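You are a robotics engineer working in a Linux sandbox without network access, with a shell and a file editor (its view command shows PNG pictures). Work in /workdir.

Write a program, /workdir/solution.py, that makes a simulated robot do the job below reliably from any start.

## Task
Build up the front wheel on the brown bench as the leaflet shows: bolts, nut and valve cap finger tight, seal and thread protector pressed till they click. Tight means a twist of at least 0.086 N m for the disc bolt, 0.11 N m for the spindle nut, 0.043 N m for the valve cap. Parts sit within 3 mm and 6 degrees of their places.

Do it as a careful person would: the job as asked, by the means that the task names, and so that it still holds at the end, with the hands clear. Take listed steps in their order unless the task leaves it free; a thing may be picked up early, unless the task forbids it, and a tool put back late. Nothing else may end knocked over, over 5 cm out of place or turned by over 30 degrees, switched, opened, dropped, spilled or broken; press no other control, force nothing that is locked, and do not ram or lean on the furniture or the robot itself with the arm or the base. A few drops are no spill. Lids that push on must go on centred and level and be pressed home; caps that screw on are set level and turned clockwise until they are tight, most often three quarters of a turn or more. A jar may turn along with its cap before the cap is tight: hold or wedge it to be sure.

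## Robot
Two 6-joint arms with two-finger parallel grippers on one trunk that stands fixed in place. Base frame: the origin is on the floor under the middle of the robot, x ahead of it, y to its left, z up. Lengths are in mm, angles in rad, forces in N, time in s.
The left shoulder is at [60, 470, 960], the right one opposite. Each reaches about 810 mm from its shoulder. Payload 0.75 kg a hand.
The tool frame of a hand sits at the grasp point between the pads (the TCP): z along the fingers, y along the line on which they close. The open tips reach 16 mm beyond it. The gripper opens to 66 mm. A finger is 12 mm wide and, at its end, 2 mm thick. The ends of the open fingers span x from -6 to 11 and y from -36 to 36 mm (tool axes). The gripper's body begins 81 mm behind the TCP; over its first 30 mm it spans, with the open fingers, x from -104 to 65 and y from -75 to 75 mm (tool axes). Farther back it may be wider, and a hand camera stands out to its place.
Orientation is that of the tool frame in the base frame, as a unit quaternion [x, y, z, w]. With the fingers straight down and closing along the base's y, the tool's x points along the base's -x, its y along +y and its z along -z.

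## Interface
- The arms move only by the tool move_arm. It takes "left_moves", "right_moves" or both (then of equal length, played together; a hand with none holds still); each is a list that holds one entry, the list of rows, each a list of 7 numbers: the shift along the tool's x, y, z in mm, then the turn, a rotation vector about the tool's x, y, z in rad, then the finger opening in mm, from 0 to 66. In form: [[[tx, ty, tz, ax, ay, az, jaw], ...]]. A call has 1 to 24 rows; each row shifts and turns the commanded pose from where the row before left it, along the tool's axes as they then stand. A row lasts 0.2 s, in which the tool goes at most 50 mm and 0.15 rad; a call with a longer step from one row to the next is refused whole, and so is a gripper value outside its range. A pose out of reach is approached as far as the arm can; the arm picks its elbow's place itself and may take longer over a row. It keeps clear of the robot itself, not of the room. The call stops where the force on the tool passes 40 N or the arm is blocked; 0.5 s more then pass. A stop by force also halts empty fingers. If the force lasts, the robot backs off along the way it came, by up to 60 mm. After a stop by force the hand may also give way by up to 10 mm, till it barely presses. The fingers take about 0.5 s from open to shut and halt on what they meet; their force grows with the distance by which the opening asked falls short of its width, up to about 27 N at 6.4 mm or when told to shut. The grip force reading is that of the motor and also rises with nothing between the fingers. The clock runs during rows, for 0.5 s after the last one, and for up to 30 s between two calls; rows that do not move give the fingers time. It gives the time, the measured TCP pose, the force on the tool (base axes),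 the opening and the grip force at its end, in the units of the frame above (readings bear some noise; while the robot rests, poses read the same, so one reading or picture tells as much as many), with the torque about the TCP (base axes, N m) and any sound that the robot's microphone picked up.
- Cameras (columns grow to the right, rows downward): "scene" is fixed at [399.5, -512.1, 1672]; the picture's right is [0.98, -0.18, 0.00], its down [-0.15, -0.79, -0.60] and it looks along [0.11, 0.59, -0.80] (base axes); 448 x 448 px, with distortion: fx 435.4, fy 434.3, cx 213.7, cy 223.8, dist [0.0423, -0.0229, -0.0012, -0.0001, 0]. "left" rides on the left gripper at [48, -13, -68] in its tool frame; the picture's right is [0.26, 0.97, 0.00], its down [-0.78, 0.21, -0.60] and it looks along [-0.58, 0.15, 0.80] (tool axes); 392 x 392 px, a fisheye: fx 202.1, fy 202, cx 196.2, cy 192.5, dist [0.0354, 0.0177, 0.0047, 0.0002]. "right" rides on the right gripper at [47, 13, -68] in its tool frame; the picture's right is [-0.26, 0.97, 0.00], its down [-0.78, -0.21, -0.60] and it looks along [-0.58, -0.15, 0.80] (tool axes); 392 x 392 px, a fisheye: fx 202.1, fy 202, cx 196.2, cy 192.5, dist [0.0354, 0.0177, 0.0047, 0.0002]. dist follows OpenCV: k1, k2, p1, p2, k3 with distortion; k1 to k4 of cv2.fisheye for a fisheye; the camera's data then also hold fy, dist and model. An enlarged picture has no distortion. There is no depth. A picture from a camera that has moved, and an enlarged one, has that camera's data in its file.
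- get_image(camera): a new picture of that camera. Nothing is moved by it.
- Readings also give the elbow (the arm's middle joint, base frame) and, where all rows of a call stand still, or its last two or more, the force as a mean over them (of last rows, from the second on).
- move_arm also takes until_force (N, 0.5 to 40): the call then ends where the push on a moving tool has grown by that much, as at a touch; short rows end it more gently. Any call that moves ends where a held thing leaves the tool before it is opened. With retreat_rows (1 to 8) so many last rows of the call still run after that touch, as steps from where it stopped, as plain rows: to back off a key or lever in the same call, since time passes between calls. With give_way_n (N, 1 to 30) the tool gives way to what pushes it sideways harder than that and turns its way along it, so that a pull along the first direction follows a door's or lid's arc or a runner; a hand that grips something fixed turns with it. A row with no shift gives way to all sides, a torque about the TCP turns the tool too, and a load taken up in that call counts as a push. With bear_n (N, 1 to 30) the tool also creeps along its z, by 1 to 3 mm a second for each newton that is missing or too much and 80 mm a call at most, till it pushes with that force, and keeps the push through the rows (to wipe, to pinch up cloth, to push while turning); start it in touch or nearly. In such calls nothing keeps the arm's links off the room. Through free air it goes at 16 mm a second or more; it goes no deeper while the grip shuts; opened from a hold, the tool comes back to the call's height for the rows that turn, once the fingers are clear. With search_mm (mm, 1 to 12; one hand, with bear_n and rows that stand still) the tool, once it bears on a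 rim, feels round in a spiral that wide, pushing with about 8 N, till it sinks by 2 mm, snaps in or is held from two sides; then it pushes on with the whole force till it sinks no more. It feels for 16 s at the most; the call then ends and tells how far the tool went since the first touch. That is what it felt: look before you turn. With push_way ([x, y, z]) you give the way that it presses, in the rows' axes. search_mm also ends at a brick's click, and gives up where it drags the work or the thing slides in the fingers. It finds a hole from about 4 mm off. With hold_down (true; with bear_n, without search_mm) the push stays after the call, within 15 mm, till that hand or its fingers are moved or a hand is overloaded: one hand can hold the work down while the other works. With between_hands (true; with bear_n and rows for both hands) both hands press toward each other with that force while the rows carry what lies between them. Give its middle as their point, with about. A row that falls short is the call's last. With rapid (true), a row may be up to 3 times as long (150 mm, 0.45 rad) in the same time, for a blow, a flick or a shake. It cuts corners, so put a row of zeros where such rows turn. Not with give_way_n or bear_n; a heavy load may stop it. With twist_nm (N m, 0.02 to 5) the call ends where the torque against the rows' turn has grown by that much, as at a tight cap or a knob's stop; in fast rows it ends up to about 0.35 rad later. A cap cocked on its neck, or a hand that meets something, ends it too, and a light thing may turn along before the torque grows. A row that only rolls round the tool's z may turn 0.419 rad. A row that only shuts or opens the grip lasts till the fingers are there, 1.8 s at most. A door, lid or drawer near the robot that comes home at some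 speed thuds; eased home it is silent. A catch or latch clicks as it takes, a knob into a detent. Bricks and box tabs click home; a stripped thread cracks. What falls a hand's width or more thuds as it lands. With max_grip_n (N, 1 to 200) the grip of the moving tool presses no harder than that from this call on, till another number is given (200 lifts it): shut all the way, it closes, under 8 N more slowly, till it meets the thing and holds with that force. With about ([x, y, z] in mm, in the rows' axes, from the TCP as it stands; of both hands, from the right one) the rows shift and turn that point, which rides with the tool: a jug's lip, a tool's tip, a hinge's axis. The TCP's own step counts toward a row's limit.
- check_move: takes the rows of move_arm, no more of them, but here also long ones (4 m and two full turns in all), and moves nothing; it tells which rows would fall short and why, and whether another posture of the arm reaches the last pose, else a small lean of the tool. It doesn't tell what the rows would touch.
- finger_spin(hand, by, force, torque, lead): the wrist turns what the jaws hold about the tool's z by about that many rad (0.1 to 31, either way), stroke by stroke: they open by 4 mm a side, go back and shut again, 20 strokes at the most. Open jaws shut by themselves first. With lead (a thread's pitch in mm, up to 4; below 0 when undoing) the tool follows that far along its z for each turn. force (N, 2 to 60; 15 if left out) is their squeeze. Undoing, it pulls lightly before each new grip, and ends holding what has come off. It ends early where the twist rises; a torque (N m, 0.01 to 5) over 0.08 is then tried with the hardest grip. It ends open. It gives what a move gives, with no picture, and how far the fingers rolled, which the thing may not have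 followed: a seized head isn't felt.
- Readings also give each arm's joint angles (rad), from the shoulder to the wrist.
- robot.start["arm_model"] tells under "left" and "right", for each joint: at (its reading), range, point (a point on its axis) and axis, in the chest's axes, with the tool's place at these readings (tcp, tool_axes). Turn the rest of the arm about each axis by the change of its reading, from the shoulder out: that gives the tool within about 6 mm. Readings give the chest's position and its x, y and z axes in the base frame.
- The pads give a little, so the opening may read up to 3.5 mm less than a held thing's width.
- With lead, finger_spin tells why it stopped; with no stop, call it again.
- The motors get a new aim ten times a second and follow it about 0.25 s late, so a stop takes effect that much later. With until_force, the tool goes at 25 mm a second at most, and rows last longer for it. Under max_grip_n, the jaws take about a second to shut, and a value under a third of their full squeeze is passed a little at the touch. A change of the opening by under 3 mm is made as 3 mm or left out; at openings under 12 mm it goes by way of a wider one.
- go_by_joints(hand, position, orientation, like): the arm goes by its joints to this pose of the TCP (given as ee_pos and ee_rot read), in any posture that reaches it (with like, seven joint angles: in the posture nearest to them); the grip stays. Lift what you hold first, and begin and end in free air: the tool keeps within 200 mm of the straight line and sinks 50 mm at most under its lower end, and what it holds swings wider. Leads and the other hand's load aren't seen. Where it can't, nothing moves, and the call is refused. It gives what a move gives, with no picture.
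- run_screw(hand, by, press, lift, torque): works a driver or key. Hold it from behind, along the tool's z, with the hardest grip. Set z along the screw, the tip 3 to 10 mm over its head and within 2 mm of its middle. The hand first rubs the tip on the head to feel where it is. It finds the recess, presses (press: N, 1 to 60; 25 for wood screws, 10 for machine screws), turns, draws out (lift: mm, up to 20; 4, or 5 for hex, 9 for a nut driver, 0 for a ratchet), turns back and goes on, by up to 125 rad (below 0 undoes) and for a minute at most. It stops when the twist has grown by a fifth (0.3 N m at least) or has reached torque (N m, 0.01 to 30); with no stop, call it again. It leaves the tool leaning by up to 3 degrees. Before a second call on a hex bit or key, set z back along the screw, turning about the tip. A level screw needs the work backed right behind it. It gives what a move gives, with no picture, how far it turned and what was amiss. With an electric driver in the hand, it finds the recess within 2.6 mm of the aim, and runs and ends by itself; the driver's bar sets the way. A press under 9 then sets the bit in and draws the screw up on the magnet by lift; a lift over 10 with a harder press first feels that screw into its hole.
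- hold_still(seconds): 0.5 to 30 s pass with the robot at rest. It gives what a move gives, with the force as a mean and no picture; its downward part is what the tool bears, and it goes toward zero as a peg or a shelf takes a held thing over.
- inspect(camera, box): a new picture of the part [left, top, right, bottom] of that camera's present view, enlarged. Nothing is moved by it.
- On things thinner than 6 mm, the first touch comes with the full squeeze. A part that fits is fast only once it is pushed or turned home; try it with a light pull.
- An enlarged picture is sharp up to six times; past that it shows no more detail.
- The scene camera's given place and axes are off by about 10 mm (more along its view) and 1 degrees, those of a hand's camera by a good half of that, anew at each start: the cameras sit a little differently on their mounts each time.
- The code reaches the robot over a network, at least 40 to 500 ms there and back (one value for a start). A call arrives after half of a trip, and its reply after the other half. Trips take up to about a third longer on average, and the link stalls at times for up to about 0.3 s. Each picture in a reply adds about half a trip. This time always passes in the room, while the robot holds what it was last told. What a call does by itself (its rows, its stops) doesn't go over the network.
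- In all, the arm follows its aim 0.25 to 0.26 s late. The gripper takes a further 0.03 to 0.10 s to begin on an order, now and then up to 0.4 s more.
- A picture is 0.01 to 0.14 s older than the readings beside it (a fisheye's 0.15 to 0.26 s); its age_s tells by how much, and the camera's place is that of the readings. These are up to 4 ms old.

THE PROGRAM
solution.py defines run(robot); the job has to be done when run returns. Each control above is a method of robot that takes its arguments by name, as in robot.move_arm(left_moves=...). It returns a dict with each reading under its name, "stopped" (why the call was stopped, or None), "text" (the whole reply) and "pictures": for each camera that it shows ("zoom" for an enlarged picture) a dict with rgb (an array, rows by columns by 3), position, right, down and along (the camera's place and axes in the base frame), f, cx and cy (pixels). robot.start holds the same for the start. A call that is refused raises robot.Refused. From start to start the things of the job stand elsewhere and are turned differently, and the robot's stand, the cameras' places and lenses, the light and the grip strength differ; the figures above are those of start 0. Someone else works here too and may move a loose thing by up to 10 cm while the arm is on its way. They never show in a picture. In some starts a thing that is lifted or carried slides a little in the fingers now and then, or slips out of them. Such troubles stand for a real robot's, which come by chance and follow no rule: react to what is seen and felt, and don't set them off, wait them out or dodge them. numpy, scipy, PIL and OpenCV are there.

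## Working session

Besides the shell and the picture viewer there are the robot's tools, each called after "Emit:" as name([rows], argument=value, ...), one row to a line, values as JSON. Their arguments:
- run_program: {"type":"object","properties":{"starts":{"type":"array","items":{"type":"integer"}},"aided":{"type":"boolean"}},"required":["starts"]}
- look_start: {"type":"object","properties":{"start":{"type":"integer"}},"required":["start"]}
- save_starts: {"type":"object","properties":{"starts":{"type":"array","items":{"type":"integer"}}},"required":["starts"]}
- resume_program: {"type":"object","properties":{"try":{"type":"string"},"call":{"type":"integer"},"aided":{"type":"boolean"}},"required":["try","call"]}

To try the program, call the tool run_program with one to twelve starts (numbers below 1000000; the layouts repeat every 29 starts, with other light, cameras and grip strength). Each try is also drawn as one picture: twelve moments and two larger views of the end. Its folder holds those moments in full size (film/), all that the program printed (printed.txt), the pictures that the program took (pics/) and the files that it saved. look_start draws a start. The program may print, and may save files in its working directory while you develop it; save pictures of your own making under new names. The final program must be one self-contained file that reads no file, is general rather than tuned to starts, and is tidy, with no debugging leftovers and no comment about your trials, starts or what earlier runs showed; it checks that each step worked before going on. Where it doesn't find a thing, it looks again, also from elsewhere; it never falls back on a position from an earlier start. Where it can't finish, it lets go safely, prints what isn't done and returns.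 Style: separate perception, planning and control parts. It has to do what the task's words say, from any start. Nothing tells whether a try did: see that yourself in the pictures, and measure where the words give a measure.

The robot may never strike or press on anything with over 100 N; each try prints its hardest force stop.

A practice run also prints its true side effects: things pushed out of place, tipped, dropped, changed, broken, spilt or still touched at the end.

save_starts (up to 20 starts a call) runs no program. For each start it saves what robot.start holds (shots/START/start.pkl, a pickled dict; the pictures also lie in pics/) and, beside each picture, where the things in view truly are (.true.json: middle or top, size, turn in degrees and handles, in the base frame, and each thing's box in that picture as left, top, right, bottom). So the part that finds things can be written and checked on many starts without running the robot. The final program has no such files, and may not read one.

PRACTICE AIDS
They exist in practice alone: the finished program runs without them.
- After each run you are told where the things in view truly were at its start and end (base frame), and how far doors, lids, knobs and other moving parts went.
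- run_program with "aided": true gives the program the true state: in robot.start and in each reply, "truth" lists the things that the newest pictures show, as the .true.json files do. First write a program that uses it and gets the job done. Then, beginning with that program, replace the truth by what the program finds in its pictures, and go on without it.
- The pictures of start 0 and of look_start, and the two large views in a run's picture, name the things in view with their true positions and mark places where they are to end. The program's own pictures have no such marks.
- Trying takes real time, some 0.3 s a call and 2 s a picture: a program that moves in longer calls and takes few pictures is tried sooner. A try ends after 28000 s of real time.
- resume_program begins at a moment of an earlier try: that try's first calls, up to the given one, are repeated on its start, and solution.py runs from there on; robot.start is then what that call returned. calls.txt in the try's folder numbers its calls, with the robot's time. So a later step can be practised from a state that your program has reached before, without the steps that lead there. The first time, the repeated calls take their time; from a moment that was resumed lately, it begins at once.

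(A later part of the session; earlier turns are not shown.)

```bash
cd /workdir; cat src/f_plan.py
```

```text
# =====================================================================================
# Planning: postures and routes that keep clear of the room
# =====================================================================================

JOINT_LOW = np.array([-3.0, -1.7, 0.33, -2.3, 0.2, -2.9])
JOINT_HIGH = np.array([3.0, 1.19, 2.9, 2.3, 2.1, 2.9])
LEANS = np.array([10, 0, 20, 30, 40, 50]) * DEG
ROOMY = 18.0    # more clearance than this makes a grip no better
FINGER_POINTS = 132     # so many of the hand's points, the first ones, are on the fingers


@lru_cache(maxsize=64)
def hand_points(opening, lens_y=0):
    """Points on the hand's skin, in the tool's frame."""
    depths = np.array([16, 8, 0, -8, -16, -24, -32, -40, -48, -60, -73])
    back, front, inner, outer = (np.interp(depths, [-73, -48, -33, 16], sizes) for sizes in (
        [-21, -28, -22, -5], [21, 30, 25, 10.7], [0, 7, 5.5, 0], [28, 28, 24, 3]))
    points = [np.c_[x, side * (opening / 2 + y), depths]
              for x, y, side in product((back, (back + front) / 2, front), (inner, outer), (-1, 1))]
    blocks = [((-20, 20), range(-75, 76, 15), (-78, -100)),             # rail
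              ((44, 66), (lens_y - 13, lens_y + 13), (-72, -95)),       # camera
              ((-38, 32), (-20, 20), (-88, -130)),                      # body
              ((-112, -85, -60), (-23, 0, 23), (-96, -140)),            # bracket
              ((-37, 22), (-37, 0, 37), (-135, -165, -200))]            # wrist
    return np.vstack(points + [list(product(*block)) for block in blocks])


def finger_gap(tool, opening, points):
    """The least distance of these points from the two wedge-shaped fingers."""
    x, y, z = apply(inverse(tool), points).T
    back, out = 16 - z, np.abs(y) - opening / 2
    return np.max([-back, 0.94 * (-2 - 0.364 * back - x), 0.94 * (x - 8.6 - 0.37 * back),
                   0.11 * back - out, 0.95 * (out - 2 - 0.33 * back)], 0).min()


def post_points(at, radius, low, high, rings=9):
    """Points on the wall of an upright post."""
    rim = radius * level(np.arange(16) * np.pi / 8) + [at[0], at[1], 0]
    return np.vstack([rim + z * UP for z in np.linspace(low, high, rings)])


def box_gap(points, low, high):
    out = np.maximum(np.array(low) - points, points - np.array(high))
    return length(np.maximum(out, 0)) + np.minimum(out.max(-1), 0)


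def post_gap(points, x, y, radius, top):
    out, over = np.hypot(points[..., 0] - x, points[..., 1] - y) - radius, points[..., 2] - top
    return np.hypot(np.maximum(out, 0), np.maximum(over, 0)) + np.minimum(np.maximum(out, over), 0)


def rack_posts(bolts):
    """Posts that fill the rack with these bolts in it; its empty holes may be at either end."""
    first, last = max(product(bolts, bolts), key=lambda pair: length(pair[0] - pair[1]))
    rack = pose(rot_z(heading(last - first)), first)
    return [(*apply(rack, [x, y, 0])[:2], 10, BENCH + 20)
            for x, y in product(np.linspace(length(last - first) - 130, 130, 12), (-9, 9))]


def hand_pose(place, yaw, lean, point=TOE):
    """The tool's pose that brings a point of the hand to this place."""
    axes = tool_axes(yaw, lean)
    return pose(axes, np.asarray(place, float) - axes @ point)


def grip_pose(axis, toe, yaw, lean, roll=0.0):
    """The tool's pose with the pads at an upright axis and the toes at this height."""
    tool = hand_pose([axis[0], axis[1], 0], yaw, lean, PAD)
    tool = shifted(tool, (toe - apply(tool, TOE)[2]) * UP)
    return turned(tool, from_rotvec(roll * level(yaw)), apply(tool, PAD)) if roll else tool


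def kept_above(tool, z):
    """The tool's pose, raised if need be till the fingers end at this height."""
    return shifted(tool, max(0, z - apply(tool, [TOE, HEEL])[:, 2].min()) * UP)


def lying_grip(part, lean):
    """The tool's pose across a lying part; the lean is the one it has once the part is upright."""
    tool = hand_pose(apply(part.pose, 0.61 * part.kind.height * UP), heading(part.pose[:3, 2]),
                     lean - tilt_of(part.pose), PAD)
    return kept_above(tool, BENCH + 0.8)


def poses_round(tool, axis, angle, step=0.1):
    """The poses of a swing about an upright axis."""
    count = int(abs(angle) / step) + 1
    return [turned(tool, rot_z(angle * (i + 1) / count), axis) for i in range(count)]


def yaw_of(tool):
    return heading(np.cross(tool[:3, 1], UP))


def lean_of(tool):
    return np.arctan2(-tool[2, 0], -tool[2, 2])


def hold_of(tool, part):
    """The pose in the tool's frame of a part that the closing pads have set straight."""
    own = inverse(part.pose) @ tool
    axes = tool_axes((part.lying and part.kind.flats) * 30 * DEG, lean_of(own)).T
    pinched = apply(own, PAD)[2] * UP
    return pose(axes, apply(inverse(own), pinched) * [1, 0, 1] - axes @ pinched)


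def bite_of(tool, kind, place):
    """How far an upright part could stand to either side before the pads would squeeze it out."""
    rim = polygon(np.array([(-9, 0, -4), (-2, 0, 16), (9, 0, 16), (16, 0, -4)]), 0.5).edges[:, :3]
    bites = []
    for side in (-0.5, 0.5):
        pad = apply(tool, rim + [0, side * kind.width, 0]) - place
        ahead = pad[pad[:, 2] < 0.8 * kind.height] @ level(yaw_of(tool))
        bites.append(min(ahead.max(initial=-20), -ahead.min(initial=20)))
    return min(bites) + 0.1 * kind.width


def poses_between(a, b, count):
    turn = to_rotvec(a[:3, :3].T @ b[:3, :3])
    start, way = apply(a, TIP), apply(b, TIP) - apply(a, TIP)
    steps = [(a[:3, :3] @ from_rotvec(turn * t), t) for t in np.arange(1, count + 1) / count]
    return [pose(axes, start + way * t - axes @ TIP) for axes, t in steps]


class Room:
    """What the arms have to keep clear of. Loose things are lists of upright posts."""

    def __init__(self):
        self.wheel = None
        self.posts = {}

    @property
    def hub(self):
        return self.wheel[:3, 3]

    def note(self, part):
        radius = 0.55 * part.kind.width
        self.posts[part] = [(*part.place[:2], radius, part.top[2])]
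        if part.lying:
            self.posts[part] = [(x, y, radius, z + radius)
                                for x, y, z in np.linspace(part.place, part.top, 9)[1::2]]

    def forget(self, place):
        """Drops the parts that were noted at this place."""
        self.posts = {thing: posts for thing, posts in self.posts.items()
                      if not (isinstance(thing, Part) and length(thing.middle - place) < 15)}

    def small_posts(self):
        return [post for thing, posts in self.posts.items() if not isinstance(thing, str)
                for post in posts]

    def note_disc(self, disc):
        self.posts["disc"] = [(*disc[:2, 3], 110, DISC_REST)]

    def note_wheel(self, wheel):
        self.wheel = wheel
        x, y, _ = self.hub
        self.posts["hub"] = [(x, y, 50, SPIGOT + 10), (x, y, 6, SPINDLE_TOP + 6), (x, y, 110, SPIGOT)]
        x, y, z = apply(wheel, VALVE)
        self.posts["valve"] = [(x, y, 6, z + 6)]

    def gap(self, points, ignore=()):
        """Distance from each point to the nearest obstacle."""
        gaps = [box_gap(points, (-900, -612, 0), (181, 612, 836))]
        if "bench" not in ignore:
            gaps.append(points[..., 2] - BENCH)
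        if self.wheel is None:
            return np.minimum(gaps[0], box_gap(points, (250, -900, 0), (2000, 900, SPINDLE_TOP)))
        own = points - [self.hub[0], self.hub[1], 0]
        radius = length(own[..., :2])
        gaps += [np.hypot(radius - 246, own[..., 2] - 815) - 35,                # tyre
                 post_gap(own, 0, 0, 215, 838),                                 # rim and spokes
                 box_gap(np.abs(own), (0, 152, 0), (226, 225, 775)),            # wheel stand
                 box_gap(own, (143, -2000, 0), (900, 2000, 902)),               # shelf
                 box_gap(own, (150, -330, 0), (900, 330, 1200)),                # leaflet
                 box_gap(own, (-2000, 565, 0), (900, 2000, 2000)),              # wall
                 box_gap(own, (-340, -2000, 0), (900, -560, 765))]              # the next bench
        posts = [post for thing, posts in self.posts.items() if thing not in ignore for post in posts]
        if posts:
            gaps.append(post_gap(points[..., None, :], *np.transpose(posts)).min(-1))
        return np.min(gaps, 0)

    def is_free(self, spot):
        return self.gap(spot + 3 * UP, ["bench"]) > 35


@dataclass(order=True)
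class Grasp:
    """A pose of the tool for taking a part; grasps compare by their merit."""
    merit: float = -np.inf
    tool: np.ndarray = field(default=None, compare=False)
    opening: float = 0.0


@dataclass(order=True)
class Stroke:
    """A turn of the leaning hand about an upright axis, clockwise from first to last.

    Where the spindle leaves no room for that, it is taken between the fingers as a brace: the left
    finger rests on it while the right one bears on the part.
    """
    merit: float
    lean: float
    first: float
    last: float
    brace: np.ndarray = field(default=None, compare=False)      # the spindle, seen from the axis

    @property
    def middle(self):
        return (self.first + self.last) / 2

    @property
    def entry(self):
        """A heading with which the hand can come down holding the part."""
        return self.middle if self.brace is None else heading(-self.brace)

    def spread(self, yaw):
        """By how much the brace keeps the fingers wider than the part."""
        return 0.0 if self.brace is None else max(0.0, rot_z(-yaw) @ self.brace @ [0.11, 1, 0])

    def tools(self, axis, toe):
        """The poses from first to last; a braced finger also draws back to roll the part."""
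        count = int((self.first - self.last) / 0.138) + 2
        leads = np.linspace(2, -2, count) * (self.brace is not None)
        return [grip_pose(axis + rot_z(yaw) @ [lead, self.spread(yaw) / 2, 0], toe, yaw, self.lean)
                for yaw, lead in zip(np.linspace(self.first, self.last, count), leads)]


class Planner:
    """Finds the postures and routes of one arm."""

    def __init__(self, linkage, room):
        self.linkage, self.room = linkage, room
        self.lens_y = -14 * np.sign(linkage.shoulder[1])

    def bearing_of(self, place):
        return heading(np.asarray(place) - self.linkage.shoulder)

    def reaches(self, tool, elbow=0.0):
        """Whether the arm can take this pose with its elbow bent by at least so much."""
        q = self.linkage.joints(tool)
        return bool(np.all(q > JOINT_LOW) and np.all(q < JOINT_HIGH) and q[2] > elbow)

    def strain(self, tool):
        """Grows as the arm nears its full stretch, or the wrist is straight or wound up."""
        q = self.linkage.joints(tool)
        return (np.interp(q[2], [0.3, 0.75, 1.1], [3.2, 0.5, 0]) + 6 * max(0, 0.5 - q[4])
                + 0.4 * abs(q[3]) + 0.4 * abs(q[5]))

    def clearance(self, tool, opening, ignore=(), load=()):
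        """The least distance of the hand, its load and the forearm from the room."""
        skin = apply(tool, hand_points(round(opening), self.lens_y))
        _, points, _ = self.linkage.frames(self.linkage.joints(tool))
        gaps = self.room.gap(np.vstack([skin, apply(tool, np.reshape(load, (-1, 3))),
                                        np.linspace(points[2], points[3], 5)]), ignore)
        return min(gaps[:-5].min(), gaps[-5:].min() - 40, skin[FINGER_POINTS:, 2].min() - BENCH)

    def best_grasp(self, options, opening, ignore):
        """The best of these grips, each given with how far its lean is from the favoured one."""
        best = Grasp()
        for tool, unfavoured in options:
            if self.reaches(tool) and self.reaches(shifted(tool, 40 * UP)):
                ease = 30 - 4 * self.strain(tool) - 6 * abs(unfavoured)
                if ease + ROOMY > best.merit:
                    gap = self.clearance(tool, opening, ("bench", *ignore))
                    if gap > 6 and ease + min(gap, ROOMY) > best.merit:
                        best = Grasp(ease + min(gap, ROOMY), tool, opening)
        return best

    def grasp(self, kind, place, leans, turn=None, ignore=()):
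        """The best plain grip on an upright part; turn is that of its flats."""
        bearing, toe = self.bearing_of(place), max(place[2] + kind.toe, BENCH - 1)
        yaws = bearing + np.arange(-100, 101, 10) * DEG
        if kind.flats and turn is not None:
            yaws = bearing + wrap(turn - bearing, 60 * DEG) + np.arange(-2, 3) * 60 * DEG
        return self.best_grasp(((grip_pose(place, toe, yaw, lean), lean - leans[0])
                                for lean, yaw in product(leans, yaws)), kind.width + 12, ignore)

    def lying_grasp(self, part, leans):
        """The best grip across a lying part, with one of these leans from its axis."""
        return self.best_grasp(((lying_grip(part, lean), 0) for lean in leans),
                               LYING[part.kind].girth + 14, [part])

    def moving_grasp(self, part):
        """The best grip, across or lengthwise, with which a lying part can be laid elsewhere."""
        best, kind = Grasp(), part.kind
        for quarter, lean, short in product(range(4), np.arange(-30, 51, 10) * DEG, (0, 2, -2)):
            opening, height = (LYING[kind].girth + 9, 0.61 * kind.height)
            if quarter % 2:
                opening, height = kind.height + 10, kind.height / 2
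            yaw = heading(part.pose[:3, 2]) + quarter * np.pi / 2
            place = apply(part.pose, height * UP) - short * level(yaw)
            tool = kept_above(hand_pose(place, yaw, lean, PAD), BENCH + 0.8)
            if opening < 50 and self.reaches(tool) and self.reaches(shifted(tool, 40 * UP)):
                gap = self.clearance(tool, opening, ("bench", part))
                merit = (np.interp(gap, [-100, 3, 15], [-100, 3, 8]) - 0.5 * self.strain(tool)
                         - quarter % 2 - abs(short) / 2)
                best = max(best, Grasp(merit, tool, opening))
        return best

    def cramped_grasp(self, kind, place, ignore):
        """The best grip, rolled or shallow if need be, on a part that is hard to get at."""
        opening = (1.15 if kind.flats else 1) * kind.width + 7

        def grasp(settings):
            yaw, lean, roll, higher, shorter = settings
            toe = max(kind.toe, 2 + (opening / 2 + 2) * abs(np.sin(roll))) + 10 * higher
            tool = grip_pose(place - 10 * shorter * level(yaw), place[2] + toe, yaw, lean, roll)
            if not (self.reaches(tool) and -0.3 < lean < 1 and abs(roll) < 0.6 and higher >= 0):
                return Grasp()
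            gap = self.clearance(tool, opening, ("bench", *ignore))
            return Grasp(np.interp(gap, [-100, 3, 10], [-100, 3, 6]) - 0.5 * self.strain(tool)
                         + np.interp(bite_of(tool, kind, place), [-20, 2.5, 5], [-45, 0, 2])
                         - 4 * abs(roll) - higher, tool, opening)

        steps = np.random.default_rng(0).normal(size=(300, 5)) * np.geomspace(0.15, 0.01, 300)[:, None]
        grid = product(np.arange(0, 6.28, 0.25), np.arange(-0.1, 1, 0.2), (-0.5, -0.25, 0, 0.25, 0.5))
        found = []
        for settings in sorted(([*g, 0.1, 0] for g in grid), key=grasp)[-4:]:
            best = grasp(settings)
            for step in steps:
                other = grasp(settings + step)
                if other > best:
                    best, settings = other, settings + step
            found.append(best)
        return max(found)

    def way_out(self, grasp, count, ignore):
        """Poses, 5 mm apart, that lead up from a grip; the first keep the part between the pads."""
        path, across = [grasp.tool], grasp.tool[:3, 1]
        ways = np.vstack([UP, *(level(np.arange(8) * np.pi / 4) + z * UP for z in (3, 1, 0.15))])
        for step in range(count):
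            options = unit(ways - (step < 4) * np.outer(ways @ across, across))
            tools = list(filter(self.reaches, (shifted(path[-1], 5 * way) for way in options
                                               if way[2] > 0)))
            path.append(max(tools or path[-1:], key=lambda tool: 0.4 * tool[2, 3] + min(
                self.clearance(tool, grasp.opening, ("bench", *ignore)), 6 + step / 2)))
        return path

    def views(self, place, distance=200):
        """Merits and poses, the best first, of slanting looks at a place along the fingers."""
        views, yaws = [], self.bearing_of(place) + np.arange(-80, 81, 20) * DEG
        for yaw, lean in product(yaws, np.array([10, 25, 40, 55]) * DEG):
            tool = hand_pose(place, yaw, lean, np.array([48 - 0.2 * distance, 0, distance - 70]))
            if self.reaches(tool) and self.clearance(tool, 66) > 25:
                sight = np.linspace(place, apply(tool, LENS), 9)[2:]
                gap = self.room.gap(sight, ("bench", *self.room.posts)).min()
                views.append((min(gap, 60) / 20 - self.strain(tool) - 3 * abs(lean - 25 * DEG), tool))
        return sorted(views, key=lambda view: -view[0])

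    def varied_views(self, place, count):
        """Poses, as unlike as can be, in which the camera sees the place ahead of the fingers."""
        bearing, tools = self.bearing_of(place), []
        nearest = min(length((place - self.linkage.shoulder)[:2]) - 20, 700)
        for back, side, height, yaw, lean in product((0, 60, 130), (-130, 0, 130), (955, 1020, 1090),
                                                     range(-75, 76, 25), range(0, 61, 15)):
            tip = self.linkage.shoulder * [1, 1, 0] + rot_z(bearing) @ [nearest - back, side, height]
            tool = hand_pose(tip, bearing + yaw * DEG, lean * DEG)
            sight = unit(place - apply(tool, LENS))
            x, y, z = sight @ tool[:3, :3]
            if (sight[2] < -0.5 and -0.25 * z < x < 0.15 * z and abs(y) < 0.6 * z
                    and self.reaches(tool) and self.strain(tool) < 2
                    and self.clearance(tool, 66) > 40):
                tools.append(tool)
        joints, chosen = np.array([self.linkage.joints(tool) for tool in tools]), []
        novelty = 1 / (1 + length(joints - joints.mean(0)))
        for _ in range(min(count, len(tools))):
            chosen.append(novelty.argmax())
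            novelty = length((joints[:, None] - joints[chosen]) * [4, 2, 2, 1, 2, 1]).min(1)
        return [tools[i] for i in chosen]

    def strokes(self, axis, toes, opening, angle, posts=None):
        """For each lean, the best first, a turn of up to this angle that is free at these heights."""
        found, yaws = {}, self.bearing_of(axis) + np.arange(120, -121, -3) * DEG
        for lean in np.arange(5, 51 if posts is None else 56, 5) * DEG:
            run = []
            for yaw in yaws:
                tools = [grip_pose(axis, toe, yaw, lean) for toe in toes]
                if not (all(self.reaches(tool, 0.6) for tool in tools)
                        and (posts is None or finger_gap(tools[0], opening, posts) > 2)
                        and self.clearance(tools[0], opening, ("hub", "valve")) > 6):
                    run = []
                    continue
                run = [item for item in run if item[0] - yaw < angle + DEG]
                run.append((yaw, max(map(self.strain, tools))))
                merit = np.sqrt(run[0][0] - yaw) - 0.25 * lean - 0.12 * max(s for _, s in run)
                stroke = Stroke(merit, lean, run[0][0], yaw)
                found[lean] = max(stroke, found.get(lean, stroke))
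        return sorted(found.values(), reverse=True)

    def bolt_strokes(self, axis):
        """Free strokes past the spindle, or braced ones where those would be too short."""
        hub, toes = self.room.hub, (872, 900)
        free = self.strokes(axis, toes, 22, 120 * DEG, post_points(hub, 6, SPIGOT, SPINDLE_TOP))
        line_to_bolt, braced = heading(axis - hub), []
        if free and free[0].first - free[0].last > 38 * DEG:
            return free
        for lean in np.array([40, 45, 50, 55]) * DEG:
            yaws = [yaw for yaw in line_to_bolt + np.arange(45, -4, -3) * DEG
                    if self.reaches(grip_pose(axis, toes[0] + 8, yaw, lean), 0.55)]
            if yaws and yaws[-1] < line_to_bolt:
                strain = max(self.strain(grip_pose(axis, toes[1], yaw, lean)) for yaw in yaws)
                braced.append(Stroke(np.sqrt(yaws[0] - yaws[-1]) - 0.25 * lean - 0.12 * strain,
                                     lean, yaws[0], yaws[-1], hub - axis))
        return sorted(braced, reverse=True) or free

    def lifted(self, tool, by):
        """The pose that much higher, drawn in as far as the arm's reach demands."""
        tool = shifted(tool, by * UP)
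        wrist = self.linkage.wrist(tool)
        excess = length(wrist[:2]) - np.sqrt(max(595 ** 2 - wrist[2] ** 2, 0))
        return shifted(tool, -max(excess, 0) * level(heading(wrist)))

    def swing(self, a, b, step):
        """Postures from one pose to another with every joint moving evenly."""
        qa, qb = self.linkage.joints(a), self.linkage.joints(b)
        marks = [self.linkage.tool(q) for q in np.linspace(qa, qb, 5)]
        hops = [twist_between(*pair) for pair in zip(marks, marks[1:])]
        count = 4 * max(max(length(hop[:3]) / step, length(hop[3:]) / 0.11) for hop in hops)
        count = int(max(count, np.abs(qb - qa).max() / 0.15)) + 1
        return [self.linkage.tool(q) for q in np.linspace(qa, qb, count + 1)[1:]]

    def route(self, start, goal, opening, load=(), step=35):
        """Poses that lead up, across and down, no higher than it takes to keep clear."""
        def least_gap(path):
            return min(self.clearance(tool, opening, load=load) for tool in path)

        def leg(a, b):
            return poses_between(a, b, int(np.ceil(length(b[:3, 3] - a[:3, 3]) / (0.6 * step))))

        best = -np.inf, self.swing(start, goal, step)
        for height in np.arange(min(start[2, 3], goal[2, 3]), 1120, 25):
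            above = [self.lifted(tool, height - tool[2, 3]) if height > tool[2, 3] + 1 else tool
                     for tool in (start, goal)]
            up, down = leg(start, above[0]), leg(goal, above[1])
            up, down = ([end] + list(takewhile(self.reaches, way))
                        for end, way in ((start, up), (goal, down)))
            across = self.swing(up[-1], down[-1], step)
            gap = least_gap([up[-1]] + across)
            if gap > best[0] + 1:
                best = gap, up[1:] + across + down[-2::-1]
            if gap > 28:
                break
        return best[1]


def bench_cells(hub):
    """Middles of the patches into which the bench top round the wheel is parted."""
    rows = np.arange(-280, 120, 95)
    return [np.array([hub[0] + x, hub[1] + y, BENCH]) for i, x in enumerate(rows)
            for y in np.arange(-465, 500, 95)[::(-1) ** i] if np.hypot(x, y) > 270]


@dataclass
class Handover:
    """A standing part that each planner has to be able to grip with one of its leans."""
    kind: Kind
    users: list
    height: float = 0.0

    def rate(self, spot, ignore=(), least=-np.inf):
        """The merit of the poorest grip there, if it can pass the least, and the best turn."""
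        best = least, None
        for turn in np.arange(6) * 10 * DEG if self.kind.flats else [None]:
            merit = np.inf
            for planner, leans in self.users:
                if merit > best[0]:
                    grasp = planner.grasp(self.kind, spot + self.height * UP, leans, turn, ignore)
                    merit = min(merit, grasp.merit)
            best = max(best, (merit, turn), key=lambda option: option[0])
        return best


@dataclass
class Relay:
    """A lying part that the giver has to lay down such that one of the takers can stand it up."""
    kind: Kind
    hold: np.ndarray
    giver: Planner
    takers: list

    def rate(self, spot, least=-np.inf):
        """The merit of the poorer grip there, if it can pass the least, and the best turn."""
        best = least, None
        for turn in np.arange(24) * 15 * DEG:
            part = Part(self.kind, lying_pose(self.kind, spot, turn))
            merit = self.giver.best_grasp([(part.pose @ inverse(self.hold), 0)], 40, ()).merit
            if merit > best[0]:
                merit = min(merit, max(0, *(taker.lying_grasp(part, LYING[self.kind].leans).merit
                                            for taker in self.takers)))
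            best = max(best, (merit, turn), key=lambda option: option[0])
        return best


def handover_spot(room, handovers):
    """The free place on the bench that suits all these handovers best, or None."""
    best = -np.inf, None
    for x, y in product(np.arange(-295, -90, 15), np.arange(-440, -60, 15)):
        spot, merit = np.array([room.hub[0] + x, room.hub[1] + y, BENCH]), np.inf
        if room.is_free(spot):
            for handover in handovers:
                merit = min(merit, handover.rate(spot, least=best[0])[0])
            best = max(best, (merit, spot), key=lambda option: option[0])
    return best[1]


DISC_PAD = np.array([3.4, 0.0, 6.0])     # the point of the hand that holds the disc's inner ring
DISC_ROLL = 25 * DEG


def ring_grip(window, side, lean, roll):
    """One finger in the disc's middle and one in a window; the roll keeps the disc from sagging."""
    place = 41.2 * level(window) - DISC_THICKNESS / 2 * UP
    tool = hand_pose(place, window + side * np.pi / 2, lean, DISC_PAD)
    return turned(tool, from_rotvec(-roll * level(window + np.pi / 2)), place)


def rest_points(disc):
    """Points on the bars of the rest, given the pose of the disc on it."""
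    bars = [*product(range(-70, 71, 4), (-54, -48, -42, 42, 48, 54)),
            *product((-6, 0, 6), range(-40, 41, 4))]
    return apply(disc, [(x, y, z) for (x, y), z in product(bars, (-4, -10))])


def plan_disc(planner, disc, rest, tried):
    """The tool's pose in the disc's frame for taking it, and its pose for letting go on the hub."""
    hub, best = planner.room.hub, (np.inf, None)
    spindle = post_points(hub, 6, SPIGOT, SPINDLE_TOP)
    offsets = [r * level(a) for r in range(0, 19, 2) for a in np.arange(16 if r else 1) * np.pi / 8]
    for lean, side, window in product(np.arange(10, 51, 5) * DEG, (1, -1),
                                      np.arange(22.5, 360, 45) * DEG):
        grip = ring_grip(window, side, lean, DISC_ROLL)
        take = disc @ grip
        if not (all(planner.reaches(shifted(take, z * UP), 0.9) for z in (0, 120))
                and planner.clearance(take, 33, ("bench", "disc")) > 8):
            continue
        risk = (sum(max(0, 1 - finger_gap(take, opening, rest)) for opening in (0, 8, 16, 27))
                + 2 * max(0, BENCH - 2 - apply(take, hand_points(33))[:, 2].min())
                + 2 * sum(length(take[:3, 3] - place) < 15 for place in tried) + planner.strain(take))
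        for quarter, roll in product(np.arange(4) * np.pi / 2, np.array([22, 18, 14, 10]) * DEG):
            give = shifted(ring_grip(quarter + window, side, lean, roll), hub)
            give = shifted(give, (SPIGOT + 1.5 - apply(give, hand_points(25))[:, 2].min()) * UP)
            cost = risk + planner.strain(shifted(give, 55 * UP)) + 7 * (lean - roll)
            for offset in takewhile(lambda offset: cost + length(offset) / 6 < best[0], offsets):
                tool = shifted(give, offset)
                if (finger_gap(tool, 31, spindle) > 2.5
                        and planner.reaches(shifted(tool, 55 * UP), 0.9)):
                    best = cost + length(offset) / 6, (grip, tool)
                    plan_disc.note = (round(window / DEG), side, round(lean / DEG), round(roll / DEG), offset, round(risk, 1))  # say(
    return best[1]


def disc_lift(room, disc):
    """The way in which the disc is to be lifted: straight up, or away from what is beside it."""
    rim = apply(disc, post_points((0, 0), 110, 0, 0, 1))
    return max((40 * UP + aside for aside in (0, *25 * level(np.arange(8) * np.pi / 4))),
               key=lambda way: min(room.gap(rim + way / 2, ["bench"]).min(), 15))


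def spoke_grip(planner):
    """The tool's pose, in the frame of the disc on the hub, that holds one of its near spokes."""
    seat, depth, grips = pose(at=planner.room.hub + DISC_THICKNESS * UP), 11, []
    for spoke, lean in product(np.array([135, 180]) * DEG, np.arange(10, 36, 5) * DEG):
        radius = 68.5 - (depth * np.tan(lean + 20 * DEG) - 10 * np.cos(lean)) / 2
        grip = hand_pose(radius * level(spoke) - depth * UP, spoke + np.pi, lean)
        if planner.reaches(shifted(seat @ grip, 30 * UP)):
            grips.append((planner.strain(seat @ grip) + abs(lean - 20 * DEG), grip))
    return min(grips, key=lambda option: option[0])[1]
```

```bash
cd /workdir; cat src/h_handling.py src/i_shop.py src/k_main.py
```

```text
# =====================================================================================
# Control: taking, carrying and setting down the small parts
# =====================================================================================

class Hand:
    """An arm with its camera and what it holds."""

    def __init__(self, arm, eye):
        self.arm, self.eye, self.planner, self.room = arm, eye, arm.planner, arm.planner.room
        self.part, self.hold = None, None

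    @property
    def foot(self):
        """The middle of the held part's underside, in the tool's frame."""
        return self.hold[:3, 3]

    @property
    def lean(self):
        """The lean at which the held part is upright."""
        return lean_of(inverse(self.hold))

    def park(self, lean=10 * DEG):
        """Stands out of the other arm's way."""
        tool = hand_pose(self.planner.linkage.shoulder + [260 + 200 * np.sin(lean), 0, 40], 0, lean)
        if not np.allclose(tool, self.arm.goal):
            self.arm.travel(tool)

    def find_fingers(self):
        pictures = []
        for lean in np.array([10, 30, 50, 20, 40, 0]) * DEG:
            self.park(lean)
            pictures.append(self.eye.look_at_fingers())
            if len(pictures) > 2 and self.eye.check_fingers(pictures, 1 - 0.06 * len(pictures)):
                return
        raise Trouble(f"the {self.arm.side} camera can't make out the fingers")

    def grasp_for(self, part, leans=None):
        """The best plain grip with one of these leans; without them, the best of any sort."""
        kind, ignore = part.kind, (part, part.stand)
        if part.lying and leans is None:
            return self.planner.moving_grasp(part)
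        if part.lying:
            return self.planner.lying_grasp(part, leans)
        grasp = self.planner.grasp(kind, part.place, LEANS if leans is None else leans,
                                   heading(part.pose[:3, 0]), ignore)
        if grasp.tool is None and leans is None:
            return self.planner.cramped_grasp(kind, part.place, ignore)
        return grasp

    def hover(self, part, leans):
        """Stands some way over the grip on a part; gives the poses that lead from there to here."""
        grasp = self.grasp_for(part, leans)
        if grasp.tool is None:
            raise Trouble(f"no free way to the {part.kind.name}")
        way = self.planner.way_out(grasp, 16, (part, part.stand))
        self.arm.jaw = grasp.opening
        self.arm.travel(way[-1])
        return way

    def see(self, part, reach):
        if not self.eye.check_part(part, reach):
            raise Lost(part, "where it was")
        self.room.note(part)

    def glance(self, place):
        """Notes any parts that have come to stand round this place."""
        middle = np.array([place[0], place[1], BENCH])
        found = self.eye.find_parts(self.eye.look(middle + 10 * UP, 80), middle,
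                                    self.room.small_posts())
        for part in likeliest_parts([item for item in found if item[0] > 1.2], []):
            say("glance", part.kind.name, part.place)
            self.room.note(part)

    def glance_ahead(self, place):
        """Looks, past the held part, at the place where it is to stand."""
        yaw, lean = self.planner.bearing_of(place), 20 * DEG if self.part.lying else self.lean
        tools = [hand_pose(place + height * UP - back * level(yaw + turn), yaw + turn, lean)
                 for height, back, turn in product((130, 160), (60, 30, 0), (0, 0.5, -0.5))]
        self.arm.travel(max(tools, key=lambda tool: (
            self.planner.reaches(tool), min(self.planner.clearance(tool, 40, load=self.arm.load), 25))))
        self.glance(place)

    def take(self, part, leans=None):
        """Takes a part. One that lies counts as upright from then on if leans are given."""
        arm, kind = self.arm, part.kind
        clear, part.landmark = 6 if part.lying else int((kind.height - kind.toe + 9) / 5), None
        self.hover(part, leans)
        self.see(part, 22)
        self.glance(part.middle)
        way, planned = self.hover(part, leans), part.middle
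        arm.follow(way[clear::2][::-1])
        self.see(part, 5)
        way = [shifted(tool, part.middle - planned) for tool in way]
        arm.settle(way[clear], PAD, side=1.5, height=2)
        arm.follow(way[clear - 1::-1])
        arm.settle(way[0], PAD, side=0.9, height=0.9)
        if part.lying and leans is None:
            self.part, self.hold = part, inverse(arm.tool) @ part.pose
        else:
            self.part, self.hold, part.pose = part, hold_of(arm.tool, part), pose(at=part.place)
        arm.grip(kind.squeeze)
        say("took", kind.name, arm.width)
        arm.load = apply(self.hold, post_points((0, 0), kind.width / 2, 0, kind.height, 2))
        self.room.posts.pop(part, None)
        arm.follow(way[1:6] + way[6::2])
        self.check_grip()

    def holds(self):
        """A hard part shows in the opening; a soft one may have to be seen."""
        kind, width = self.part.kind, self.arm.width
        if not kind.squeeze:
            return kind.width - 5 < width < (kind.height if kind is BOLT else kind.width) + 3
        if abs(width - kind.squeeze) > 0.8:
            return width > kind.squeeze
        seen = self.eye.check_held(kind, self.hold)
        return seen is not None and length(seen[:3, 3] - self.foot) < 3

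    def check_grip(self):
        if not self.holds():
            raise Lost(self.part, "in the fingers")

    def see_hold(self):
        self.check_grip()
        seen = self.eye.check_held(self.part.kind, self.hold)
        say("hold", self.part.kind.name, self.arm.width, None if seen is None else twist_between(self.hold, seen) / [1, 1, 1, DEG, DEG, DEG])
        if seen is not None:
            self.hold = seen

    def tool_for(self, place, yaw):
        """The tool's pose, with this heading, in which the held part stands upright at the place."""
        return pose(rot_z(yaw - yaw_of(inverse(self.hold))), place) @ inverse(self.hold)

    def put(self, place, turn, stand=None):
        """Stands the held part on the bench or in a stand."""
        arm, part = self.arm, self.part
        tool = self.planner.grasp(part.kind, place, [self.lean], turn, [stand]).tool
        if tool is None:
            raise Trouble(f"no way to set the {part.kind.name} down")
        yaw, depth = yaw_of(tool), stand.top[2] - place[2] if stand else 0
        arm.travel(self.tool_for(place + (depth + 20) * UP, yaw))
        self.see_hold()
        arm.settle(self.tool_for(place + (depth + 5) * UP, yaw), self.foot, side=1.0)
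        tool = kept_above(self.tool_for(place, yaw), place[2] + min(part.kind.toe - 1, depth + 2))
        arm.move(shifted(tool, -UP), step=3)
        if arm.at(self.foot)[2] > apply(tool, self.foot)[2] + 1.2:
            arm.shift(-4 * UP, step=2)
        say("put", part.kind.name, arm.at(self.foot) - place)
        if arm.at(self.foot)[2] > apply(tool, self.foot)[2] + 3:
            raise Trouble(f"something is in the way of the {part.kind.name}")
        self.leave(pose((tool @ self.hold)[:3, :3], place), stand)

    def lay(self, place, turn):
        """Lays the held part on the bench, as it lay before it was taken but for the turn."""
        lies = lying_pose(self.part.kind, place, turn)
        tool = lies @ inverse(self.hold)
        self.arm.travel(shifted(tool, 25 * UP))
        self.check_grip()
        self.arm.settle(shifted(tool, 6 * UP), side=2)
        self.arm.move(tool, step=2)
        self.leave(lies, None)

    def leave(self, where, stand):
        part = self.part
        part.pose, part.landmark, part.stand = where, None, stand
        self.room.note(part)
        self.let_go(max(top for *_, top in self.room.posts[part]))

    def let_go(self, top):
        """Opens the fingers and lifts them over this height."""
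        self.arm.grip(max(self.part.kind.width, self.arm.width) + 9)
        self.part, self.arm.load = None, ()
        self.arm.rise(top + 10)

    def withdraw(self):
        """Lifts the hand away from whatever it was at."""
        arm = self.arm
        arm.weight = 0.0
        arm.relax()
        if self.part is None:
            arm.load = ()
            arm.grip(arm.width + 9)
        arm.rise(SPINDLE_TOP + 20 + (self.part.kind.toe if self.part else 0))
        if self.part is None:
            arm.grip(arm.OPEN)


# =====================================================================================
# Control: getting to know the workplace, and fetching parts in it
# =====================================================================================

STANDS = {BOLT: (COLLAR, 7.5), WASHER: (NUT, 10)}     # what can bear a part, and how high


class Workshop:
    """The two hands, the wheel and the parts."""

    def __init__(self, robot):
        self.room = Room()
        linkages = {side: Linkage(shoulder) for side, shoulder in SHOULDERS.items()}
        self.calibration = Calibration(linkages)
        arms = [Arm(robot, side, self.calibration, Planner(linkage, self.room))
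                for side, linkage in linkages.items()]
        self.left, self.right = self.hands = [Hand(arm, Eye(robot, arm)) for arm in arms]
        self.parts, self.lost, self.disc = [], set(), None
        self.mounted = {}       # the parts that are on the wheel, with the stroke that suits each
        self.landmark, self.hub_shape = None, HUB_SHAPE

    def get_bearings(self):
        for hand in (self.right, self.left):
            hand.find_fingers()
        self.find_wheel()
        for hand, count in ((self.left, 11), (self.right, 7)):
            self.calibrate(hand, count)
            hand.park()

    def find_wheel(self):
        hand = self.left
        for x, y, distance in ((620, 230, 330), (600, 230, 260), (560, 60, 300), (620, 400, 300)):
            middle = np.array([x, y, FLANGE])
            hand.arm.travel(hand.planner.views(middle, distance)[0][1])
            fit = hand.eye.find_hub(middle, 150)
            if fit is not None:
                self.mark_wheel(fit.pose)
                return
        raise Trouble("the wheel's hub isn't to be seen")

    def note_wheel(self):
        wheel = self.calibration.landmarks[self.landmark]
        for part, _ in self.mounted.values():
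            part.pose = pose(at=apply(wheel @ inverse(self.room.wheel), part.place))
        self.room.note_wheel(wheel)

    def mark_wheel(self, seen):
        """Makes the hub, seen in a new place, a new landmark."""
        guess = pose(rot_z(heading(seen[:3, 0])), [*seen[:2, 3], FLANGE])
        self.landmark = self.calibration.new_landmark(guess, [30, 30, 0.3, 1e-3, 1e-3, 0.1])
        self.note_wheel()

    def watch_wheel(self):
        """Looks whether the wheel has shifted on the bench, and if so measures it anew."""
        hand, hub = self.use(self.left), self.room.hub
        hand.arm.jaw = hand.arm.OPEN
        for reach, (_, tool) in zip((8, 25, 60, 110), hand.planner.views(hub, 190)):
            hand.arm.travel(tool)
            fit, picture = hand.eye.check_hub(self.hub_shape, [self.room.wheel], reach), hand.eye.picture
            if fit is not None:
                shift = picture.on_level(fit.pose[:3, 3], hub[2]) - hub
                turn = twist_between(self.room.wheel, fit.pose)[5]
                say("wheel", shift, turn / DEG, fit.support)
                if length(shift) + 50 * abs(turn) > 0.9:
                    self.mark_wheel(fit.pose)
                    self.calibrate(hand, 4)
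                return
        raise Trouble("the wheel's hub isn't to be seen")

    def calibrate(self, hand, count):
        """Looks at the hub from many postures, which brings out the errors of the readings."""
        seen, side = 0, hand.arm.side
        for tool in hand.planner.varied_views(self.room.hub, 2 * count):
            hand.arm.travel(tool)
            fit = hand.eye.check_hub(self.hub_shape, [self.room.wheel], 40 if seen < 4 else 14)
            if fit is not None:
                self.calibration.add(side, hand.eye.picture, self.landmark, fit, 0.004)
                self.note_wheel()
                seen += 1
            if seen == count:
                break
        if seen < 4:
            raise Trouble(f"the {side} camera can't make out the hub")

    def scan(self, cells, choice):
        """Gives a picture of each patch of the bench, by the hand that has the better view."""
        plan = [(cell, *max(((hand, hand.planner.views(cell)) for hand in self.hands),
                            key=lambda option: [merit for merit, _ in option[1]])) for cell in cells]
        for cell, hand, views in sorted(plan, key=lambda item: item[1].arm.side):
            if views:
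                self.use(hand).arm.travel(views[choice % len(views)][1])
                yield hand.eye, hand.eye.look(cell + 10 * UP, 90), cell

    def use(self, hand):
        """Gives the hand, with the other one out of its way."""
        (self.right if hand is self.left else self.left).park()
        return hand

    def survey(self):
        """Finds all the parts, looking from other sides as long as one is missing."""
        found = []
        for choice in (0, 2, 5):
            for eye, picture, cell in self.scan(bench_cells(self.room.hub), choice):
                found += eye.find_parts(picture, cell)
                if self.disc is None:
                    self.disc = eye.find_disc(picture, cell)
            self.parts = likeliest_parts(found, [] if self.disc is None else [self.disc])
            if self.disc is not None and len(self.parts) == sum(s.count for s in KIT.values()):
                break
        if self.disc is None:
            raise Missing("the brake disc isn't to be seen")
        self.note_parts()

    def note_parts(self):
        self.room.note_disc(self.disc)
        for part in self.parts:
            self.room.note(part)
            if KIT[part.kind].rest and not part.lying:
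                part.stand = part.kind
                self.room.posts[part.kind] = [(*part.place[:2], 22, BENCH + 20)]
        if BOLT in self.room.posts:
            self.room.posts[BOLT] = rack_posts([p.place for p in self.parts if p.stand is BOLT])

    def seek(self, part):
        """Looks for a part near its last place and then all over the bench; tells if it's found."""
        self.room.posts.pop(part, None)
        if part.stand is not None and any(eye.check_part(part, 4, support=0.7)
                                          for eye, _, _ in self.scan([part.place], 0)):
            self.room.note(part)
            return True
        others = [post for other in self.parts for post in self.room.posts.get(other, ())]
        cells = sorted(bench_cells(self.room.hub), key=lambda cell: length(cell - part.place))
        for some, choice in ((cells[:9], 0), (cells[9:], 0), (cells, 2), (cells, 5)):
            found = [item for eye, picture, cell in self.scan(some, choice)
                     for item in eye.find_parts(picture, cell, others, DROPPED_KIT)]
            for seen in likeliest_parts(found, []):
                if seen.kind is part.kind:
                    part.pose, part.landmark = seen.pose, None
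                    part.stand = BOLT if seen.kind is BOLT and not seen.lying else None
                    self.room.forget(part.middle)
                    self.room.note(part)
                    say("found again", part.kind.name, part.middle, part.lying)
                    return True
        return False

    def seek_disc(self):
        cells = sorted(bench_cells(self.room.hub), key=lambda cell: length(cell - self.disc[:3, 3]))
        for choice in (0, 2, 5):
            for eye, picture, cell in self.scan(cells, choice):
                disc = eye.find_disc(picture, cell)
                if disc is not None:
                    self.room.note_disc(disc)
                    return disc
        raise Missing("the brake disc isn't to be seen")

    def clear_hands(self):
        """Lifts the hands and sets down what they hold."""
        for hand in self.hands:
            if hand.part in self.parts and not hand.holds():
                self.lost.add(hand.part)
            if hand.part in self.lost or hand.part not in self.parts:
                hand.part = None
            hand.withdraw()
        for hand in self.hands:
            if hand.part is not None:
                self.set_down(self.use(hand))

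    def recover(self, trouble):
        """Clears the hands after a step went wrong, and finds what has gone astray."""
        if isinstance(trouble, Lost):
            self.lost.add(trouble.part)
        self.clear_hands()
        if self.mounted:
            with suppress(Trouble):     # the disc may lie askew on the hub
                self.watch_wheel()
        for part in list(self.lost):
            found = self.seek(part)
            if part in self.parts and not found:
                raise Missing(f"the {part.kind.name} isn't to be seen")
            if found and part not in self.parts:
                self.parts.append(part)
                self.mounted = {name: item for name, item in self.mounted.items() if item[0] is not part}
            self.lost.remove(part)

    def part(self, kind):
        for part in sorted(self.parts, key=lambda part: part.lying):
            if part.kind is kind:
                return part
        self.parts.append(Part(kind, pose(at=self.room.hub)))
        raise Lost(self.parts[-1], "to be seen")

    def mount(self, name, part, stroke, place):
        """Notes that a part is on the wheel and no longer one of the loose ones."""
        part.pose, part.stand = pose(at=place), None
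        self.parts.remove(part)
        self.mounted[name] = part, stroke

    def best_hand(self, part, leans=None):
        """The hand that can take a part best, and the merit of its grip."""
        return max(((hand, hand.grasp_for(part, leans).merit) for hand in self.hands),
                   key=lambda option: option[1])

    def fetch(self, kind, leans):
        """Brings a part into the left hand, which is to hold it with one of these leans."""
        part = self.part(kind)
        for _ in range(3):
            if part.lying or self.left.grasp_for(part, leans).tool is None:
                (self.ferry_to_stand if kind in STANDS else self.ferry)(part, leans)
        self.use(self.left).take(part, leans)

    def ready_to_raise(self, part):
        """Lays a lying part, if need be, such that it can be stood up; gives the hand for that."""
        lying = LYING[part.kind]
        for _ in range(3):
            for _ in range(1 + lying.reversible):
                hand, merit = self.best_hand(part, lying.leans)
                if merit > 33:
                    return hand
                part.pose = turned(part.pose, rot_z(np.pi * lying.reversible), part.middle)
            hand, merit = self.best_hand(part)
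            say("relay", part.kind.name, hand.arm.side, merit)
            if merit < -4:
                break
            self.use(hand).take(part)
            self.set_down(hand)
        raise Trouble(f"no way to stand the {part.kind.name} up")

    def ready_to_ferry(self, part, leans, later):
        """The hand that is to take a standing part, and any leans that suit its new place too."""
        (hand, merit), taker = self.best_hand(part), (self.left.planner, leans)
        if merit < -2:
            raise Trouble(f"no free way to the {part.kind.name}")
        spot = handover_spot(self.room, [Handover(part.kind, [taker, (hand.planner, LEANS)]), *later])
        fitting = [lean for lean in LEANS if spot is not None and Handover(
            part.kind, [taker, (hand.planner, [lean])]).rate(spot)[0] > 36]
        return hand, fitting if hand.grasp_for(part, fitting).merit > 0 else None

    def ferry(self, part, leans, later=()):
        """Stands a part where the left hand can take it with one of these leans."""
        if part.lying:
            hand, fitting = self.ready_to_raise(part), LYING[part.kind].leans
        else:
            hand, fitting = self.ready_to_ferry(part, leans, later)
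        self.use(hand).take(part, fitting)
        self.set_down(hand, leans, later)

    def set_down(self, hand, leans=LEANS, later=()):
        """Sets the held part on a free place; if it can be, on one that suits the left hand."""
        part, takers = hand.part, [(self.left.planner, leans), (hand.planner, LEANS[2:])]
        best, spare = (Handover(part.kind, [(hand.planner, [hand.lean]), taker]) for taker in takers)
        plans = [[best, *later]] * 3 + [[spare]] * 2
        if part.lying:
            plans = [[Relay(part.kind, hand.hold, hand.planner, [h.planner for h in self.hands])]] * 3
        for plan in plans:
            spot = handover_spot(self.room, plan)
            if spot is not None:
                hand.glance_ahead(spot)
                if self.room.is_free(spot):
                    return (hand.lay if part.lying else hand.put)(spot, plan[0].rate(spot)[1])
        raise Trouble("there is no free place on the bench")

    def ferry_to_stand(self, part, leans):
        """Hands over a part that can't be taken off the bare bench, with another as its stand."""
        kind, height = STANDS[part.kind]
        stand, choice = self.part(kind), LYING[part.kind].leans if part.lying else LEANS
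        hand = self.ready_to_raise(part) if part.lying else self.best_hand(part, choice)[0]

        def handover(choice):
            return Handover(part.kind, [(hand.planner, choice), (self.left.planner, leans)], height)

        def fitting(merit):
            return [lean for lean in choice if handover([lean]).rate(stand.place, [stand, part])[0] > merit]

        choice = [lean for lean in choice if hand.grasp_for(part, [lean]).merit > 0]
        if stand.lying or not (fitting(38) or part.stand is stand):
            self.ferry(stand, LEANS, [handover(choice)])
        if part.stand is not stand:
            self.use(hand).hover(stand, LEANS)
            hand.see(stand, 15)
        self.use(hand).take(part, fitting(38) or fitting(0))
        _, turn = handover([hand.lean]).rate(stand.place, [stand])
        hand.put(stand.place + height * UP, turn, stand)


# =====================================================================================
# The job
# =====================================================================================

def leaflet(shop):
    """The steps in their order, each with what it achieves."""
    fitter = Fitter(shop)
    return [("finding the wheel", shop.get_bearings),
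            ("finding the parts", shop.survey),
            (TUBE.name, partial(fitter.slip_on, TUBE)),
            (BEARING.name, fitter.fit_bearing),
            (SEAL.name, fitter.fit_seal),
            ("brake disc", DiscStep(shop).fit),
            *((f"{BOLT.name} {n + 1}", partial(fitter.fit_bolt, n)) for n in range(4)),
            (COLLAR.name, partial(fitter.slip_on, COLLAR)),
            (WASHER.name, partial(fitter.slip_on, WASHER)),
            (NUT.name, fitter.fit_nut),
            (CAP.name, fitter.fit_cap),
            (PROTECTOR.name, fitter.fit_protector)]


def carry_out(shop, step):
    """Tries a step a few times; gives the trouble that remains, or None."""
    trouble = None
    for _ in range(7):
        try:
            if trouble is not None:
                shop.recover(trouble)
            return step()
        except Trouble as error:
            say("TROUBLE", error, loud=True)
            trouble = error
        if isinstance(trouble, Missing):
            break
    return trouble


def run(robot):
    shop = Workshop(robot)
    steps = leaflet(shop)
    for index, (_, step) in enumerate(steps):
        trouble = carry_out(shop, step)
        if trouble is not None:
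            print(f"Not done, as {trouble}: {', '.join(name for name, _ in steps[index:])}")
            break
    try:
        shop.clear_hands()
        for hand in shop.hands:
            hand.park()
    except Trouble as trouble:
        print(f"The hands aren't clear, as {trouble}")
```

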